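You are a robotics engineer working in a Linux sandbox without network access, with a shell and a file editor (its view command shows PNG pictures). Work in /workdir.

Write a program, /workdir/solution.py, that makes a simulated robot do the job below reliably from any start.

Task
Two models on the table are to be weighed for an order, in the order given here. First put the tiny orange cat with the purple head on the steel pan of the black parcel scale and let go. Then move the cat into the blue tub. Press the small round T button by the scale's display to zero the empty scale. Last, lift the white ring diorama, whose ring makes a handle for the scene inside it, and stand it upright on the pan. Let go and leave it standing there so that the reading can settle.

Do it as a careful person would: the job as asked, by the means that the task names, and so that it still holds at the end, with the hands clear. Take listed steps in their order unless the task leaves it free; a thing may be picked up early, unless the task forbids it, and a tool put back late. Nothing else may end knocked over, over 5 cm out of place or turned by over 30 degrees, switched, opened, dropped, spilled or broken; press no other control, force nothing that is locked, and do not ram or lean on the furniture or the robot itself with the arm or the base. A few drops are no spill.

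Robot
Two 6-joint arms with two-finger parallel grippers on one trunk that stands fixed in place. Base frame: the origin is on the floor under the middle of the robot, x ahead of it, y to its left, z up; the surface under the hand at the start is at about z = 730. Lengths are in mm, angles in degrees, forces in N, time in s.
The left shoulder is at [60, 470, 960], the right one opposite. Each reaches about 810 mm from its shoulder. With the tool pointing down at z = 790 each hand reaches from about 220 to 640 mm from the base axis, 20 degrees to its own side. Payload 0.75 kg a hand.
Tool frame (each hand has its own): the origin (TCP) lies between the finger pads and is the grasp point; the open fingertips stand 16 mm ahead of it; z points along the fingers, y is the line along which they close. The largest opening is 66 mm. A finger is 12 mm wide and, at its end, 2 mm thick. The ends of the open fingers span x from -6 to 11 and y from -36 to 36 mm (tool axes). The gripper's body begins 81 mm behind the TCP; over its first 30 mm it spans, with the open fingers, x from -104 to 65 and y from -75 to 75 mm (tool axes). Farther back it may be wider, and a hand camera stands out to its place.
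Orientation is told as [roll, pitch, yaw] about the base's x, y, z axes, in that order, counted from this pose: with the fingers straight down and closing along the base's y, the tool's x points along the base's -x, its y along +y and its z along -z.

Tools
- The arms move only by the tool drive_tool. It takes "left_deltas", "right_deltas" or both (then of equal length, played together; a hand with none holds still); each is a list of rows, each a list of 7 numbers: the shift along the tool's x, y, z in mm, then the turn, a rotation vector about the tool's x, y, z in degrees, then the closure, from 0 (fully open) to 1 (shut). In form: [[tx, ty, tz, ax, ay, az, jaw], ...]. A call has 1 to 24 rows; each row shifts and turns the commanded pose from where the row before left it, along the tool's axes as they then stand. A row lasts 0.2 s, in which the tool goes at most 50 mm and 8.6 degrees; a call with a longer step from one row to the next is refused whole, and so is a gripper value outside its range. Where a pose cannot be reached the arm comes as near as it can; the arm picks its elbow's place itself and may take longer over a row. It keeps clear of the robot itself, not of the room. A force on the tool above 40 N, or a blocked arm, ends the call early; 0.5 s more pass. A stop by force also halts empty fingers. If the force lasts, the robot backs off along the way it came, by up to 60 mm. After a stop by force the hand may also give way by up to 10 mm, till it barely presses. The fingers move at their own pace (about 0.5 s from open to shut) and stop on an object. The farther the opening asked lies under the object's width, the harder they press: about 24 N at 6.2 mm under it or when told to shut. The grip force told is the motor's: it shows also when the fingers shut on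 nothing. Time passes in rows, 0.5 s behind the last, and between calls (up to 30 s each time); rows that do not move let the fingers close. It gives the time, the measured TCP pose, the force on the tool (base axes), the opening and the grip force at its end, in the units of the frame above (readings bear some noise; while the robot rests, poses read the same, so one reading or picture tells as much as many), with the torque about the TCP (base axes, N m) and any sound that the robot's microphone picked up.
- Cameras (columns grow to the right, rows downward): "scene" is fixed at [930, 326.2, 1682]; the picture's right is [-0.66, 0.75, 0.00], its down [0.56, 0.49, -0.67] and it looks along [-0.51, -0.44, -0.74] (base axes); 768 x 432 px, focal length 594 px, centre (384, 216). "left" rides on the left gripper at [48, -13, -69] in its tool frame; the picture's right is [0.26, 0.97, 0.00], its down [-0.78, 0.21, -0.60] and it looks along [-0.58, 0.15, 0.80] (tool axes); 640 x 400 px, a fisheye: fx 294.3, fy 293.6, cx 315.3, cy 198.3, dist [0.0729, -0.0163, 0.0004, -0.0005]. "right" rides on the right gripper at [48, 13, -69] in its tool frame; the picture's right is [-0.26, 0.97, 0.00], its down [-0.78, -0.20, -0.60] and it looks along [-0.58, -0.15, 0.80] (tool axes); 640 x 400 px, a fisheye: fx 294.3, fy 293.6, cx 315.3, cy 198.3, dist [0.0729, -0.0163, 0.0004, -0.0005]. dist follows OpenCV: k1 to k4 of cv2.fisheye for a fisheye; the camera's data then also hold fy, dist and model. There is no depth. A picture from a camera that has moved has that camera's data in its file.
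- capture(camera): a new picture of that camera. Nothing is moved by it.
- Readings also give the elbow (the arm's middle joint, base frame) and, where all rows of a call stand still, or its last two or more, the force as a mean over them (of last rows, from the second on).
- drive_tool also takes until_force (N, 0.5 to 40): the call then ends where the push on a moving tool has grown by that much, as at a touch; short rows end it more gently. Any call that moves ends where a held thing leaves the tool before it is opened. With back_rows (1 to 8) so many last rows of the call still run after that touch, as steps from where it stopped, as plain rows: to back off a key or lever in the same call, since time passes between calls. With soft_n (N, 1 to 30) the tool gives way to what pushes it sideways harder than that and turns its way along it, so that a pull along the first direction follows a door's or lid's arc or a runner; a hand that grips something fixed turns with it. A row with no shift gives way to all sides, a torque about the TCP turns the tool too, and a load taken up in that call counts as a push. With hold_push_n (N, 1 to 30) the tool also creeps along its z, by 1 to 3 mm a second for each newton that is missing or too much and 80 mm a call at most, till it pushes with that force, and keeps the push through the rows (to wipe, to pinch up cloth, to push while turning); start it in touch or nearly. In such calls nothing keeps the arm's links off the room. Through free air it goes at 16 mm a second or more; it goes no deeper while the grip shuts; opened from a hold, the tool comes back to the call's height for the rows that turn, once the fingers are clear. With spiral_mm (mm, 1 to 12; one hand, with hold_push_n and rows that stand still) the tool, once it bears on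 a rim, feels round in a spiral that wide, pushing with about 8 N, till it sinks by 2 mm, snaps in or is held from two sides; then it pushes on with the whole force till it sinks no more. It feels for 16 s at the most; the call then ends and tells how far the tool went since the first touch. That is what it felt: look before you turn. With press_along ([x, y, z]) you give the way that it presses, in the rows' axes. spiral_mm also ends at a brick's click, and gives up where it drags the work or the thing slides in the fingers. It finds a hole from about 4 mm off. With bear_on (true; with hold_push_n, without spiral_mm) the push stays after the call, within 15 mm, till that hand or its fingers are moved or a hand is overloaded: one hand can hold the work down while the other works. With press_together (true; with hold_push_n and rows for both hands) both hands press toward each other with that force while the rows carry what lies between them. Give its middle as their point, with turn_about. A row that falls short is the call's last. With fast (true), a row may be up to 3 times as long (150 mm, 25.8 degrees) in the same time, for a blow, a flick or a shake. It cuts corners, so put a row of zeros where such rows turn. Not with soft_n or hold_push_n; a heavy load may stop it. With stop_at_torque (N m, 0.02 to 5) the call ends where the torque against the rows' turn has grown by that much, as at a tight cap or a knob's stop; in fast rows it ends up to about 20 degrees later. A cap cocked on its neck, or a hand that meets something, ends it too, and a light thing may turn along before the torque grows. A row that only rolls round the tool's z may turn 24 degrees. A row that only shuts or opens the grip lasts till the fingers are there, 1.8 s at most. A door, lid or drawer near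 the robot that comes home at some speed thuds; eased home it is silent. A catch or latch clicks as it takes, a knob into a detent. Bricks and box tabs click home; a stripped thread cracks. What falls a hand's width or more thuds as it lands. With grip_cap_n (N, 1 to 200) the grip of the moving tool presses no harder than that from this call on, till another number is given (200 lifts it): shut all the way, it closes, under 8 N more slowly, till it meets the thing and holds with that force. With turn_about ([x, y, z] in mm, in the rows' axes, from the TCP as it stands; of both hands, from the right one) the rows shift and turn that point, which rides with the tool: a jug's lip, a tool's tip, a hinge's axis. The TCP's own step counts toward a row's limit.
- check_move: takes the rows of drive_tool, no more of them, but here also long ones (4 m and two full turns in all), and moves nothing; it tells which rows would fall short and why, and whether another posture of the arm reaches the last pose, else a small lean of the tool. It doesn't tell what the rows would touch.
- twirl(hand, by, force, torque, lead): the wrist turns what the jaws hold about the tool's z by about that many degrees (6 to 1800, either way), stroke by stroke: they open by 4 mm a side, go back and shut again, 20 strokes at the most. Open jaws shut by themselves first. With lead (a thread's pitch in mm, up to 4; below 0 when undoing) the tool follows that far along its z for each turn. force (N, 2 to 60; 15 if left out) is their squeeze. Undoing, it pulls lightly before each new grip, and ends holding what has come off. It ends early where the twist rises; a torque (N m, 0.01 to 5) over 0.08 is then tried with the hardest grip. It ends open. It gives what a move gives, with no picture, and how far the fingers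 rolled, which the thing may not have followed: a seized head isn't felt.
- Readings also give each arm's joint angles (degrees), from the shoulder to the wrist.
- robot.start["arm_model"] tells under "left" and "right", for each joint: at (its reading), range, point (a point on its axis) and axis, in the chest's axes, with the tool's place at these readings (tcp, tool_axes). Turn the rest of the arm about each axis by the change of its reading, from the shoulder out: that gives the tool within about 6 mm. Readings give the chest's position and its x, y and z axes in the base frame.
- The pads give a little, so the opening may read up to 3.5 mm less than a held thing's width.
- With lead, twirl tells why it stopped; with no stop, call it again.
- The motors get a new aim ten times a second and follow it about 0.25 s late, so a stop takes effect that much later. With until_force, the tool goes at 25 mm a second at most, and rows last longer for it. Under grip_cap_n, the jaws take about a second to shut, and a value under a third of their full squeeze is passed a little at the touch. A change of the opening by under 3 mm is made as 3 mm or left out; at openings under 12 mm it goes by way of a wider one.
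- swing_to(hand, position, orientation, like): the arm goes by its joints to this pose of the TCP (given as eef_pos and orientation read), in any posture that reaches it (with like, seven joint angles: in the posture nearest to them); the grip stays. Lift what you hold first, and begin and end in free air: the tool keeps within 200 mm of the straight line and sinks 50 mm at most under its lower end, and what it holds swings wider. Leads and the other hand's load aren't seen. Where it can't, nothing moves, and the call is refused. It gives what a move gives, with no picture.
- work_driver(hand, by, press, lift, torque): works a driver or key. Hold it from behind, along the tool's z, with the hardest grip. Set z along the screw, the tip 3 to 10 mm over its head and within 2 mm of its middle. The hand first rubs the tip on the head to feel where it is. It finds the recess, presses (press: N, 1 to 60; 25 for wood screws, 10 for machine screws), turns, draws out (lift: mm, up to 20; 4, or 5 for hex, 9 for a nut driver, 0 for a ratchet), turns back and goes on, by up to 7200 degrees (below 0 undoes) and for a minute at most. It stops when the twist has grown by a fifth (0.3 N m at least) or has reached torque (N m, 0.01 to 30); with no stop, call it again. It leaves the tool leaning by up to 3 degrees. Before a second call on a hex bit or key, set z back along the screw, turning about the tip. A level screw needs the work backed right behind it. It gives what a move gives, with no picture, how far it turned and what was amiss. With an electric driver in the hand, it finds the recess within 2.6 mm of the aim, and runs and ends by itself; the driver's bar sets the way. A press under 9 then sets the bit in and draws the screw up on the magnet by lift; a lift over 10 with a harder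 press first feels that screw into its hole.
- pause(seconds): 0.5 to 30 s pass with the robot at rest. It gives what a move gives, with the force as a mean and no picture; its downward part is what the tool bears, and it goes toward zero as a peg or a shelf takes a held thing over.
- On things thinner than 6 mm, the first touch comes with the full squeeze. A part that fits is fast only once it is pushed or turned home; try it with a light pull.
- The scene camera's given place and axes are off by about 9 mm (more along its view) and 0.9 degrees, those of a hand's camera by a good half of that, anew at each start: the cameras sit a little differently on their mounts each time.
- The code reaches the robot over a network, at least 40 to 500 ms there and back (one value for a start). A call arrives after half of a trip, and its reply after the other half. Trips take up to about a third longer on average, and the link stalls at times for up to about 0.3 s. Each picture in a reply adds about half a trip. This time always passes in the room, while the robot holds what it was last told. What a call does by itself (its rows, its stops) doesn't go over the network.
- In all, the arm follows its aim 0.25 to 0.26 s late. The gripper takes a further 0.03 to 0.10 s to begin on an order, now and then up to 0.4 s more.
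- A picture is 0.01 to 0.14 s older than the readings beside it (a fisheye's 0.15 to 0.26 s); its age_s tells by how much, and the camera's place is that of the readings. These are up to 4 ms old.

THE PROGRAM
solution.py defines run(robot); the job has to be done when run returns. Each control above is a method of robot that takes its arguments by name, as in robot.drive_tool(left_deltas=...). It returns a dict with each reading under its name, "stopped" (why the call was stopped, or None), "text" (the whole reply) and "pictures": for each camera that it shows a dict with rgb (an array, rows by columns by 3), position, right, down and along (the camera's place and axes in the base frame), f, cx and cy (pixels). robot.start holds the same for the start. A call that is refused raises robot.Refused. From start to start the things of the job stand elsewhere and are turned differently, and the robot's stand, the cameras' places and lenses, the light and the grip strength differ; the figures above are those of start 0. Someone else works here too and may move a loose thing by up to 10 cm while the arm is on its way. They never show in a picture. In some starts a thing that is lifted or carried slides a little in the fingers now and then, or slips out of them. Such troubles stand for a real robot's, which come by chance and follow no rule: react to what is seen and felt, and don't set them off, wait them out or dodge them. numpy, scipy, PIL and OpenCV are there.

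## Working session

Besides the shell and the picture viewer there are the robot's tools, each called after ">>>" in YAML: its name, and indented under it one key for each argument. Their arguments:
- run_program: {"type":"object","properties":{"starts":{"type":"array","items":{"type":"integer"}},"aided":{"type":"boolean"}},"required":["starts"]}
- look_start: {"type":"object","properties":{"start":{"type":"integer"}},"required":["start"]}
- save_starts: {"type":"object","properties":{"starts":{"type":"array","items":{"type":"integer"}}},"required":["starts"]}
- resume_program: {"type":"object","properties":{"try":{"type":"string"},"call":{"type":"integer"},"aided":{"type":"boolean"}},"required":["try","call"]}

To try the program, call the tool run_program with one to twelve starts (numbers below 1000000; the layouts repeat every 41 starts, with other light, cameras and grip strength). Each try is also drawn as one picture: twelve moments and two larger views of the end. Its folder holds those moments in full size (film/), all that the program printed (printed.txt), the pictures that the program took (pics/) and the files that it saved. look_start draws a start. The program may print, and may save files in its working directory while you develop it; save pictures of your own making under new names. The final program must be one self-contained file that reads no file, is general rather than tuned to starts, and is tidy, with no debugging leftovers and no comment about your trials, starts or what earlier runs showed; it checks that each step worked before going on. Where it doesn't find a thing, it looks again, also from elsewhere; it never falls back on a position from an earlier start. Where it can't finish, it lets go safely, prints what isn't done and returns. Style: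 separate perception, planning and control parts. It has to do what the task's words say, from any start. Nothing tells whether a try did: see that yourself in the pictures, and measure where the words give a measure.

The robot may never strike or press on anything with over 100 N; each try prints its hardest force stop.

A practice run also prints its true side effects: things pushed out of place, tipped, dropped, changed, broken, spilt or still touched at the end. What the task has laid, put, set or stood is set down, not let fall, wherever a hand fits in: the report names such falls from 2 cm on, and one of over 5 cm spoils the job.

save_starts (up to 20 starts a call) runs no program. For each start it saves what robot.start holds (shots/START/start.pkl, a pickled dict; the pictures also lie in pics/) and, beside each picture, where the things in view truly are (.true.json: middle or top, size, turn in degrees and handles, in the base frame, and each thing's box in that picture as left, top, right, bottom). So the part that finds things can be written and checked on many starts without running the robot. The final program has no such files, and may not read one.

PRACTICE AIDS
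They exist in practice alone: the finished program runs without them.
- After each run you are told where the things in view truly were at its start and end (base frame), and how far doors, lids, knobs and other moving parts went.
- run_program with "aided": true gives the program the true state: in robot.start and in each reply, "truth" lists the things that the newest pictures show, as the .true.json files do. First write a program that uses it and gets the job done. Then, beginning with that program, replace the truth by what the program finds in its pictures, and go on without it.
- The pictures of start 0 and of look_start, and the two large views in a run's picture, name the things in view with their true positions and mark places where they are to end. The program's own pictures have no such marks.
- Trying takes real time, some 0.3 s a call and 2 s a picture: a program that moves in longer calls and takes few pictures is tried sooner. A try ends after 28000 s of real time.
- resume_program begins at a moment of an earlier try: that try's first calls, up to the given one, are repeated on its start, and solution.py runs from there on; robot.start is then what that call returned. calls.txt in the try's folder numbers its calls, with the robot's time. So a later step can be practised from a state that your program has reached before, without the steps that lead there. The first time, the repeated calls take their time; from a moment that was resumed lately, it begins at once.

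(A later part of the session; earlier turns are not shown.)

```bash
cd /workdir && cat src/c_perception.py
```

```text
# ======================================================================================
# Perception: the cat
# ======================================================================================

CAT_BELLY_HEIGHT, CAT_HEAD_HEIGHT, CAT_HEIGHT = 10.0, 32.0, 40.0
WORK_AREA = np.array([[200.0, -520.0], [900.0, 420.0]])
CatSpot = namedtuple("CatSpot", "pixels pixels_per_mm")


def in_work_area(points):
    return ((points[..., :2] > WORK_AREA[0]) & (points[..., :2] < WORK_AREA[1])).all(-1)


def on_level(picture, camera, pixels, level):
    """Where the rays through some pixels meet a level plane (far away if they don't)."""
    rays = picture.rays(pixels) @ camera.rot.T
    return camera.pos + rays * ((camera.pos[2] - level) / np.maximum(-rays[..., 2], 1e-3))[..., None]


def hull_middle(mask):
    points = np.argwhere(mask)[:, ::-1].astype(np.float32)
    moments = cv2.moments(cv2.convexHull(points))
    return np.array([moments["m10"], moments["m01"]]) / moments["m00"] if moments["m00"] else points.mean(0)


def spot_cats(picture, camera, level):
    """Purple blobs of a head's size that touch an orange blob of a body's size: their pixels (belly, head).
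    `level` tells the height of the surface under a point."""
    r, g, b = cv2.split(cv2.GaussianBlur(picture.rgb.astype(np.float32), (0, 0), 0.6))
    purple = (b - g > 0.24 * b + 6) & (r - g > 0.05 * b) & (b > 0.9 * r)
    orange = (r - g > 0.3 * r + 6) & (r - b > 0.5 * r + 6) & (g > 0.22 * r) & (g > 0.9 * b)
    heads, bodies = ndimage.label(purple)[0], ndimage.label(orange)[0]
    spots = []
    for label in np.flatnonzero(np.bincount(heads.ravel())[1:] >= 8) + 1:
        head = heads == label
        pixel = hull_middle(head)
        point = on_level(picture, camera, pixel, TABLE_Z + SCALE_HEIGHT + CAT_HEAD_HEIGHT)
        point = on_level(picture, camera, pixel, level(point) + CAT_HEAD_HEIGHT)
        scale = picture.focal[0] / np.linalg.norm(point - camera.pos)
        if not (in_work_area(point) and 45 < head.sum() / scale ** 2 < 330):
            continue
        distance = ndimage.distance_transform_edt(~head) / scale
        neck = np.bincount(bodies[orange & (distance < 3 + 2 / scale)], minlength=1).argmax()
        body = orange & (bodies == neck) & (distance < 32)
        whole = np.argwhere(head | body)[:, ::-1]
        if 110 < body.sum() / scale ** 2 < 750 and picture.shows(whole).mean() > 0.97:
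            spots.append(CatSpot(np.array([hull_middle(body), pixel]), scale))
    return spots


# ======================================================================================
# Perception: one estimate of the things' places and of the arms' and cameras' errors
# ======================================================================================

Offsets = namedtuple("Offsets", "joints base")

# An arm's errors: six joints, the base's shift, the hand camera's turn and shift on its mount.
ARM_SPREAD = np.array([1.5 * DEG] * 3 + [3 * DEG] * 3 + [5, 5, 4] + [0.4 * DEG] * 3 + [4, 4, 8])
ARM_DRIFT = np.array([0.06 * DEG] * 3 + [0.15 * DEG] * 3 + [0.4] * 3 + [0] * 6)
SCENE_SPREAD = np.array([1 * DEG] * 3 + [9, 9, 18])
SIGHTING_NOISE = np.array([0.12 * DEG] * 3 + [0.5] * 3)
SURPRISE = 45.0


class Belief:
    """An iterated Kalman filter. A thing is (x, y, z, yaw); the cat is its belly and its head."""

    SIZES = {"left": 15, "right": 15, "scene": 6, "scale": 4, "ring": 4, "tub": 4, "cat": 6}

    def __init__(self, chains, mounts):
        self.chains, self.mounts = chains, mounts
        ends = np.cumsum(list(self.SIZES.values()))
        self.block = {name: np.arange(end - size, end) for (name, size), end in zip(self.SIZES.items(), ends)}
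        self.mean, self.cov, self.known = np.zeros(ends[-1]), np.zeros((ends[-1],) * 2), set()
        for name, spread in (("left", ARM_SPREAD), ("right", ARM_SPREAD), ("scene", SCENE_SPREAD)):
            self.reset(name, 0, spread)

    def __getitem__(self, name):
        return self.mean[self.block[name]]

    def reset(self, name, mean, spread):
        index = self.block[name]
        self.mean[index] = mean
        self.cov[index, :] = self.cov[:, index] = 0
        self.cov[index, index] = np.square(spread)
        self.known.add(name)

    def loosen(self, name, spread):
        index = self.block[name]
        self.cov[index, index] += np.square(spread)

    def offsets(self, side):
        return Offsets(self[side][:6], self[side][6:9])

    def mount(self, side, state=None):
        """The hand camera's pose in the tool's frame."""
        return self.mounts[side] @ nudge((self.mean if state is None else state)[self.block[side][9:]])

    def camera(self, picture, state=None):
        errors = (self.mean if state is None else state)[self.block[picture.camera]]
        if picture.camera == "scene":
            return picture.read_pose @ nudge(errors)
        true, read = (self.chains[picture.camera].tool(picture.q + error) for error in (errors[:6], 0))
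        return true.shifted(errors[6:9]) @ read.inverse() @ picture.read_pose @ nudge(errors[9:])

    def absorb(self, residual, names, afresh=None):
        """Takes in a measurement, given as its residual in standard deviations, unless it is too
        surprising. With `afresh` (mean, spread) the last of the names starts over from there."""
        before = self.mean.copy(), self.cov.copy(), set(self.known)
        if afresh:
            self.reset(names[-1], *afresh)
        state, index = self.mean.copy(), np.concatenate([self.block[name] for name in names])
        for _ in range(4):
            error = residual(state)
            slopes = np.zeros((len(error), len(state)))
            slopes[:, index] = np.transpose([residual(state + step) - error
                                             for step in 1e-5 * np.eye(len(state))[index]]) / 1e-5
            error = error + slopes @ (self.mean - state)
            expected = slopes @ self.cov @ slopes.T + np.eye(len(error))
            gain = np.linalg.solve(expected, slopes @ self.cov).T
            state = self.mean - gain @ error
        if error @ np.linalg.solve(expected, error) > SURPRISE:
            self.mean, self.cov, self.known = before
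            return False
        self.mean, self.cov = state, self.cov - gain @ expected @ gain.T
        return True


def fit_residual(fit, predict, edge_noise=0.4):
    """An outline fit as a measurement of the pose in the camera's frame that `predict` gives."""
    weight = 1 / (edge_noise * np.sqrt(max(1, len(fit.misfits) / 20)))
    factor = np.linalg.qr(np.column_stack([fit.slopes, fit.misfits]) * weight, mode="r")[:6]
    noise = np.eye(6) + (factor[:, :6] * SIGHTING_NOISE ** 2) @ factor[:, :6].T
    factor = np.linalg.solve(np.linalg.cholesky(noise), factor)
    back = fit.pose.inverse()

    def residual(state):
        change = predict(state) @ back
        return factor @ np.concatenate([vector_of_rot(change.rot), change.pos, [1]])
    return residual


# ======================================================================================
# Perception: a map of the table and of what else stands on it
# ======================================================================================

class Ground:
    """Cells that nearly all pictures show as something other than table or background are clutter."""

    CELL = 6.0
    CORNER = np.array([*WORK_AREA[0], TABLE_Z + 3])
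    SHAPE = (117, 157, 34)

    def __init__(self):
        self.cells = self.CORNER + self.CELL * grid_of(*map(np.arange, self.SHAPE))
        self.empty, self.filled = np.zeros(self.SHAPE, int), np.zeros(self.SHAPE, int)
        self.wooden, self.vacant = np.zeros(self.SHAPE[:2], int), np.zeros(self.SHAPE, bool)
        self.clutter_gap = np.full(self.SHAPE, 999.0)
        self._set_table(ndimage.binary_erosion(np.ones(self.SHAPE[:2]), iterations=20))

    def _set_table(self, table):
        self.table_gap = (ndimage.distance_transform_edt(~table) - ndimage.distance_transform_edt(table)) * self.CELL
        self.near_edge = self.CORNER[0] + self.CELL * table.any(1).argmax()

    @staticmethod
    def classify(picture):
        """Masks of the wooden top and of other things on it, or None if the picture is washed out."""
        r, g, b = cv2.split(cv2.GaussianBlur(picture.rgb.astype(np.float32), (0, 0), 0.8) + 1)
        green, blue = g / r, b / r
        likely = (r > 90) & (np.abs(green - 0.87) < 0.13) & (np.abs(blue - 0.62) < 0.24)
        if likely.mean() < 0.05 or (r[likely] > 252).mean() > 0.35:
            return None
        green, blue = green - np.median(green[likely]), blue - np.median(blue[likely])
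        wood = (np.abs(green - 0.35 * blue) < 0.07) & (blue > -0.22) & (blue < 0.15) & (r > 60)
        brightest, dimmest = np.maximum(np.maximum(r, g), b), np.minimum(np.minimum(r, g), b)
        grey = (brightest - dimmest < 14 + 0.12 * brightest) & (brightest < 0.62 * np.median(r[likely]))
        other = cv2.morphologyEx((~(wood | grey | (b > r) & (g > r))).astype(np.uint8), cv2.MORPH_OPEN, np.ones((3, 3)))
        return wood, cv2.dilate(other, np.ones((5, 5))) > 0

    def add(self, picture, camera):
        masks = self.classify(picture)
        if masks is not None:
            pixels = picture.project(camera.inverse().apply(self.cells)).reshape(self.SHAPE + (2,))
            shown, other = picture.shows(pixels), picture.nearest(masks[1], pixels)
            self.filled += shown & other
            self.empty += shown & ~other
            self.wooden += shown[..., 0] & picture.nearest(masks[0], pixels[:, :, 0])

    def vacate(self, pose, half):
        """Notes the box (half its width and length, its height) that a known thing fills: there is table
        under it and no clutter in it. Tells whether the map had clutter there."""
        inside = (np.abs(pose.inverse().apply(self.cells)) < half).all(1).reshape(self.SHAPE)
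        self.vacant |= inside
        return (self.clutter_gap[inside] < 0).any()

    def update(self):
        parts = ndimage.label((self.filled >= 3) & (self.filled > 3 * self.empty) & ~self.vacant)[0]
        standing_parts = np.flatnonzero(np.bincount(parts[:, :, :7].ravel())[1:] >= 12) + 1
        clutter = np.isin(parts, standing_parts)
        self.clutter_gap = np.full(self.SHAPE, 999.0)
        if clutter.any():
            self.clutter_gap = (ndimage.distance_transform_edt(~clutter) - 0.5) * self.CELL
        wood = ndimage.binary_opening(self.wooden >= 2, iterations=2) | self.vacant[..., 0]
        if wood.any():
            hull = cv2.convexHull(np.argwhere(wood)[:, ::-1].astype(np.int32))
            self._set_table(cv2.fillConvexPoly(np.zeros(wood.shape, np.uint8), hull, 1) > 0)

    def _look_up(self, field, points):
        cell = ((points - self.CORNER) / self.CELL)[:, :field.ndim]
        within = np.clip(cell, 0, np.array(field.shape) - 1)
        return ndimage.map_coordinates(field, within.T, order=1), np.linalg.norm(cell - within, axis=1) * self.CELL

    def clutter_distance(self, points):
        return np.hypot(*self._look_up(self.clutter_gap, points))

    def beyond_table(self, points):
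        """How far points lie outside the table's outline (below 0: inside)."""
        return sum(self._look_up(self.table_gap, points))


# ======================================================================================
# Perception: from pictures to what is known
# ======================================================================================

OUTLINES = {"ring": ring_edges(), "tub": tub_edges(), "scale": scale_edges()}
HULLS = {"ring": np.vstack([OUTLINES["ring"].point, grid_of([-1, 1], [-1, 1], [0, 2]) * RING_FOOT_HALF]),
         "tub": OUTLINES["tub"].point, "scale": OUTLINES["scale"].point,
         "cat": grid_of([-16, 16], [-16, 16], [-6, CAT_HEIGHT])}
EDGE_NOISE = {"ring": 0.4, "tub": 1.0, "scale": 0.4}
FIT_SPREAD = np.array([0.05, 0.05, 0.05, 10, 10, 10])
FARTHEST_SHIFT = 140.0


class Sight:
    """Keeps the belief and the map up to date with the pictures that it is given."""

    def __init__(self, chains, mounts):
        self.belief, self.ground = Belief(chains, mounts), Ground()
        self.finger_fits = dict.fromkeys(SIDES, 0)
        self.postures, self.eyes = {}, {side: [] for side in SIDES}
        self.sightings = {name: [] for name in ("scale", "ring", "tub", "cat")}
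        self.glimpses = {name: deque(maxlen=6) for name in self.sightings}
        self.unmapped, self.vacated = [], {}

    def knows(self, name):
        return name in self.belief.known

    def forget(self, name):
        self.belief.known.discard(name)
        self.sightings[name] = []

    def expect(self, name, pose):
        """A thing has been let go of at about this pose, but hasn't been seen there yet."""
        self.sightings[name] = []
        if name == "cat":
            belly_and_head = pose.apply(np.outer([CAT_BELLY_HEIGHT, CAT_HEAD_HEIGHT], UP))
            self.belief.reset(name, belly_and_head.ravel(), [6, 6, 1.5, 7, 7, 3])
        else:
            self.belief.reset(name, [*pose.pos, pose.yaw], [8, 8, 0.4, 5 * DEG])

    def places(self):
        return {name: self.pose(name) for name in filter(self.knows, self.sightings)}

    def moved_since(self, places):
        changes = {name: pose.inverse() @ self.pose(name) for name, pose in places.items() if self.knows(name)}
        return [name for name, change in changes.items()
                if np.linalg.norm(change.pos) > 14 or abs(change.yaw) > (25 if name == "cat" else 6) * DEG]

    def pose(self, name):
        """Where a thing stands. "head" is the point under the cat's head."""
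        if name in OUTLINES:
            return standing(self.belief[name])
        belly, head = self.belief["cat"].reshape(2, 3)
        yaw = 0.0 if self.cat_is_upright() else np.arctan2(*(head - belly)[1::-1])
        return standing([*(head if name == "head" else belly)[:2], self.level(belly), yaw])

    def whereabouts(self, name, rng):
        """Where to look for a thing. While its place isn't known, that is mostly where a part of it seemed to show."""
        if self.knows(name):
            return self.pose(name).pos
        if self.glimpses[name] and rng.random() < 0.8:
            return np.append(rng.choice(list(self.glimpses[name])), TABLE_Z)
        return np.append(rng.uniform(WORK_AREA[0] + 120, WORK_AREA[1] - 120), TABLE_Z)

    def cat_is_upright(self):
        belly, head = self.belief["cat"].reshape(2, 3)
        return unit(head - belly)[2] > 0.6

    def lies_within(self, points, name, half, middle=(0, 0)):
        if not self.knows(name):
            return np.zeros(np.shape(points)[:-1], bool)
        inside = self.pose(name).inverse().apply(np.atleast_2d(points))[:, :2] - middle
        return (np.abs(inside) < half).all(1).reshape(np.shape(points)[:-1])

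    def level(self, points):
        """The height of the surface under points."""
        return (TABLE_Z + SCALE_HEIGHT * self.lies_within(points, "scale", SCALE_HALF)
                + TUB_FLOOR * self.lies_within(points, "tub", TUB_HALF))

    def digest(self, picture, held=None):
        """Learns from a picture and returns the names of the things seen in it."""
        if picture.camera in SIDES:
            self._allow_for_drift(picture)
            if held is None and picture.opening > 35 and self.finger_fits[picture.camera] < 3:
                self.finger_fits[picture.camera] += self._sight_fingers(picture)
            to_camera = self.belief.mount(picture.camera).inverse()
            for hull in finger_hulls(picture.opening):
                picture.hide(to_camera.apply(hull))
            eye, earlier = self.belief.camera(picture).pos, self.eyes[picture.camera]
            if held is not None:
                picture.hide(to_camera.apply(held.outline))
            elif all(np.linalg.norm(eye - other) > 60 for other in earlier):
                self.unmapped.append(picture)
                earlier.append(eye)
        seen = []
        for name in ("scale", "ring", "tub", "scale", "cat"):
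            if name not in seen and (held is None or held.name != name):
                if self._sight_cat(picture) if name == "cat" else self._sight_outline(picture, name):
                    seen.append(name)
                    self.sightings[name].append(picture.camera)
                if name == "ring" and self.knows("ring"):
                    self._hide(picture, "ring")
        return seen

    def mapped_ground(self):
        for picture in self.unmapped:
            for name in filter(self.knows, self.sightings):
                self._hide(picture, name)
            self.ground.add(picture, self.belief.camera(picture))
        outdated = bool(self.unmapped)
        for name, pose in self.places().items():
            if self.sightings[name] and not np.allclose(self.vacated.get(name, 0), pose.pos, atol=3):
                outdated |= self.ground.vacate(pose, np.abs(HULLS[name]).max(0) + 4)
                self.vacated[name] = pose.pos
        if outdated:
            self.ground.update()
        self.unmapped = []
        return self.ground

    def _hide(self, picture, name):
        to_camera = self.belief.camera(picture).inverse()
        if name == "cat":
            around = unit(grid_of(*[[-1, 0, 1]] * 3))
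            points = to_camera.apply(np.vstack([point + size * around for point, size
                                                in zip(self.belief["cat"].reshape(2, 3), (16, 11))]))
        else:
            points = (to_camera @ self.pose(name)).apply(HULLS[name])
        ahead = unit(points)[:, 2] > np.cos(78 * DEG)
        if ahead.any():
            picture.hide(points[ahead])

    def _allow_for_drift(self, picture):
        """An arm's errors change a little with its posture."""
        change = np.linalg.norm(picture.q - self.postures.get(picture.camera, picture.q))
        self.belief.loosen(picture.camera, ARM_DRIFT * np.sqrt(change / (30 * DEG)))
        self.postures[picture.camera] = picture.q

    def _sight_fingers(self, picture):
        side, edges = picture.camera, finger_edges(picture.opening)
        guess = self.belief.mounts[side].inverse()
        shifts = grid_of(np.arange(-10, 11, 2), np.arange(-10, 11, 2), np.arange(-24, 25, 3))
        poses = Pose(np.broadcast_to(guess.rot, (len(shifts), 3, 3)), guess.pos + shifts)
        for best in search_outline(picture, edges, poses, 1.5, 1):
            fit = fit_outline(picture, edges, best, np.array([0.007] * 3 + [4] * 3), (8, 5, 3))
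            if fit.support > 0.78:
                return self.belief.absorb(fit_residual(fit, lambda x: self.belief.mount(side, x).inverse()), [side])
        return False

    def _placed(self, name, places):
        """Poses for rows of (x, y, yaw), on whatever surface is there."""
        places = np.insert(places, 2, TABLE_Z, axis=1)
        if name == "ring":
            places[:, 2] = self.level(places[:, :3])
        return standing(places)

    def _search(self, picture, name, low, high):
        """The best fit of a thing that stands anywhere between two corners."""
        camera, edges = self.belief.camera(picture), OUTLINES[name]
        places = grid_of(np.arange(low[0], high[0], 15), np.arange(low[1], high[1], 15), np.arange(0, 180, 12) * DEG)
        poses = camera.inverse() @ self._placed(name, places)
        poses = poses.pick(picture.inside(picture.project(poses.pos + 40 * poses.rot[..., 2])))
        turns = np.add.outer([0, 180] if name == "scale" else [0], [-8, -4, 0, 4, 8]).ravel() * DEG
        nearby = grid_of(np.arange(-15, 16, 5), np.arange(-15, 16, 5), turns)
        fits = []
        for rough in search_outline(picture, edges.pick(slice(None, None, 3)), poses, 10, 4):
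            rough = camera @ rough
            poses = camera.inverse() @ self._placed(name, nearby + [*rough.pos[:2], rough.yaw])
            fits += [fit_outline(picture, edges, guess, FIT_SPREAD, (12, 7, 4, 2.5))
                     for guess in search_outline(picture, edges, poses, 4, 1)]
        return max(fits, key=lambda fit: (fit.support - 0.5) * fit.seen, default=None)

    def _sight_outline(self, picture, name):
        belief, edges = self.belief, OUTLINES[name]

        def absorb(fit, afresh=None, doubt=1):
            def predict(state):
                return belief.camera(picture, state).inverse() @ standing(state[belief.block[name]])
            return belief.absorb(fit_residual(fit, predict, doubt * EDGE_NOISE[name]), [picture.camera, name], afresh)

        corners = WORK_AREA
        if self.knows(name):
            guess = belief.camera(picture).inverse() @ self.pose(name)
            fit = fit_outline(picture, edges, guess, FIT_SPREAD, (12, 7, 4, 2.5))
            if fit.support > 0.8 and fit.seen > 0.25 and len(fit.misfits) > 15 and absorb(fit):
                return True
            corners = belief[name][:2] + [[-FARTHEST_SHIFT], [FARTHEST_SHIFT]]
        fit = self._search(picture, name, *corners)
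        if fit is None or fit.support < 0.68 or len(fit.misfits) < 25:
            return False
        found = belief.camera(picture) @ fit.pose
        if fit.support < 0.8 or fit.seen < 0.6:
            self.glimpses[name].append(found.pos[:2])
            return False
        if self.knows(name):
            if name != "scale" and np.cos(found.yaw - belief[name][3]) < 0:
                fit = fit._replace(pose=fit.pose @ standing([0, 0, 0, np.pi]))
                found = belief.camera(picture) @ fit.pose
            if absorb(fit) or absorb(fit, doubt=3):
                return True
            if fit.support < 0.9 and np.linalg.norm(found.pos - belief[name][:3]) < 20:
                return False
        place = self._placed(name, np.array([[*found.pos[:2], found.yaw]])).pos[0]
        return self._found_afresh(name, absorb(fit, ([*place, found.yaw], [60, 60, 0.4, 1])))

    def _sight_cat(self, picture):
        belief, camera = self.belief, self.belief.camera(picture)
        spots = spot_cats(picture, camera, self.level)
        if len(spots) != 1:
            return False
        spot, = spots

        def residual(state):
            points = belief.camera(picture, state).inverse().apply(state[belief.block["cat"]].reshape(2, 3))
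            return (picture.project(points) - spot.pixels).ravel() / (0.6 + 1.2 * spot.pixels_per_mm)

        if self.knows("cat") and belief.absorb(residual, [picture.camera, "cat"]):
            return True
        level = self.level(on_level(picture, camera, spot.pixels[0], TABLE_Z + SCALE_HEIGHT))
        heights = level + np.array([CAT_BELLY_HEIGHT, CAT_HEAD_HEIGHT - 6])
        points = on_level(picture, camera, spot.pixels, heights)
        afresh = (points.ravel(), [40, 40, 1.5, 40, 40, 12])
        return self._found_afresh("cat", belief.absorb(residual, [picture.camera, "cat"], afresh))

    def _found_afresh(self, name, found):
        if found:
            self.sightings[name] = []
        return found
```

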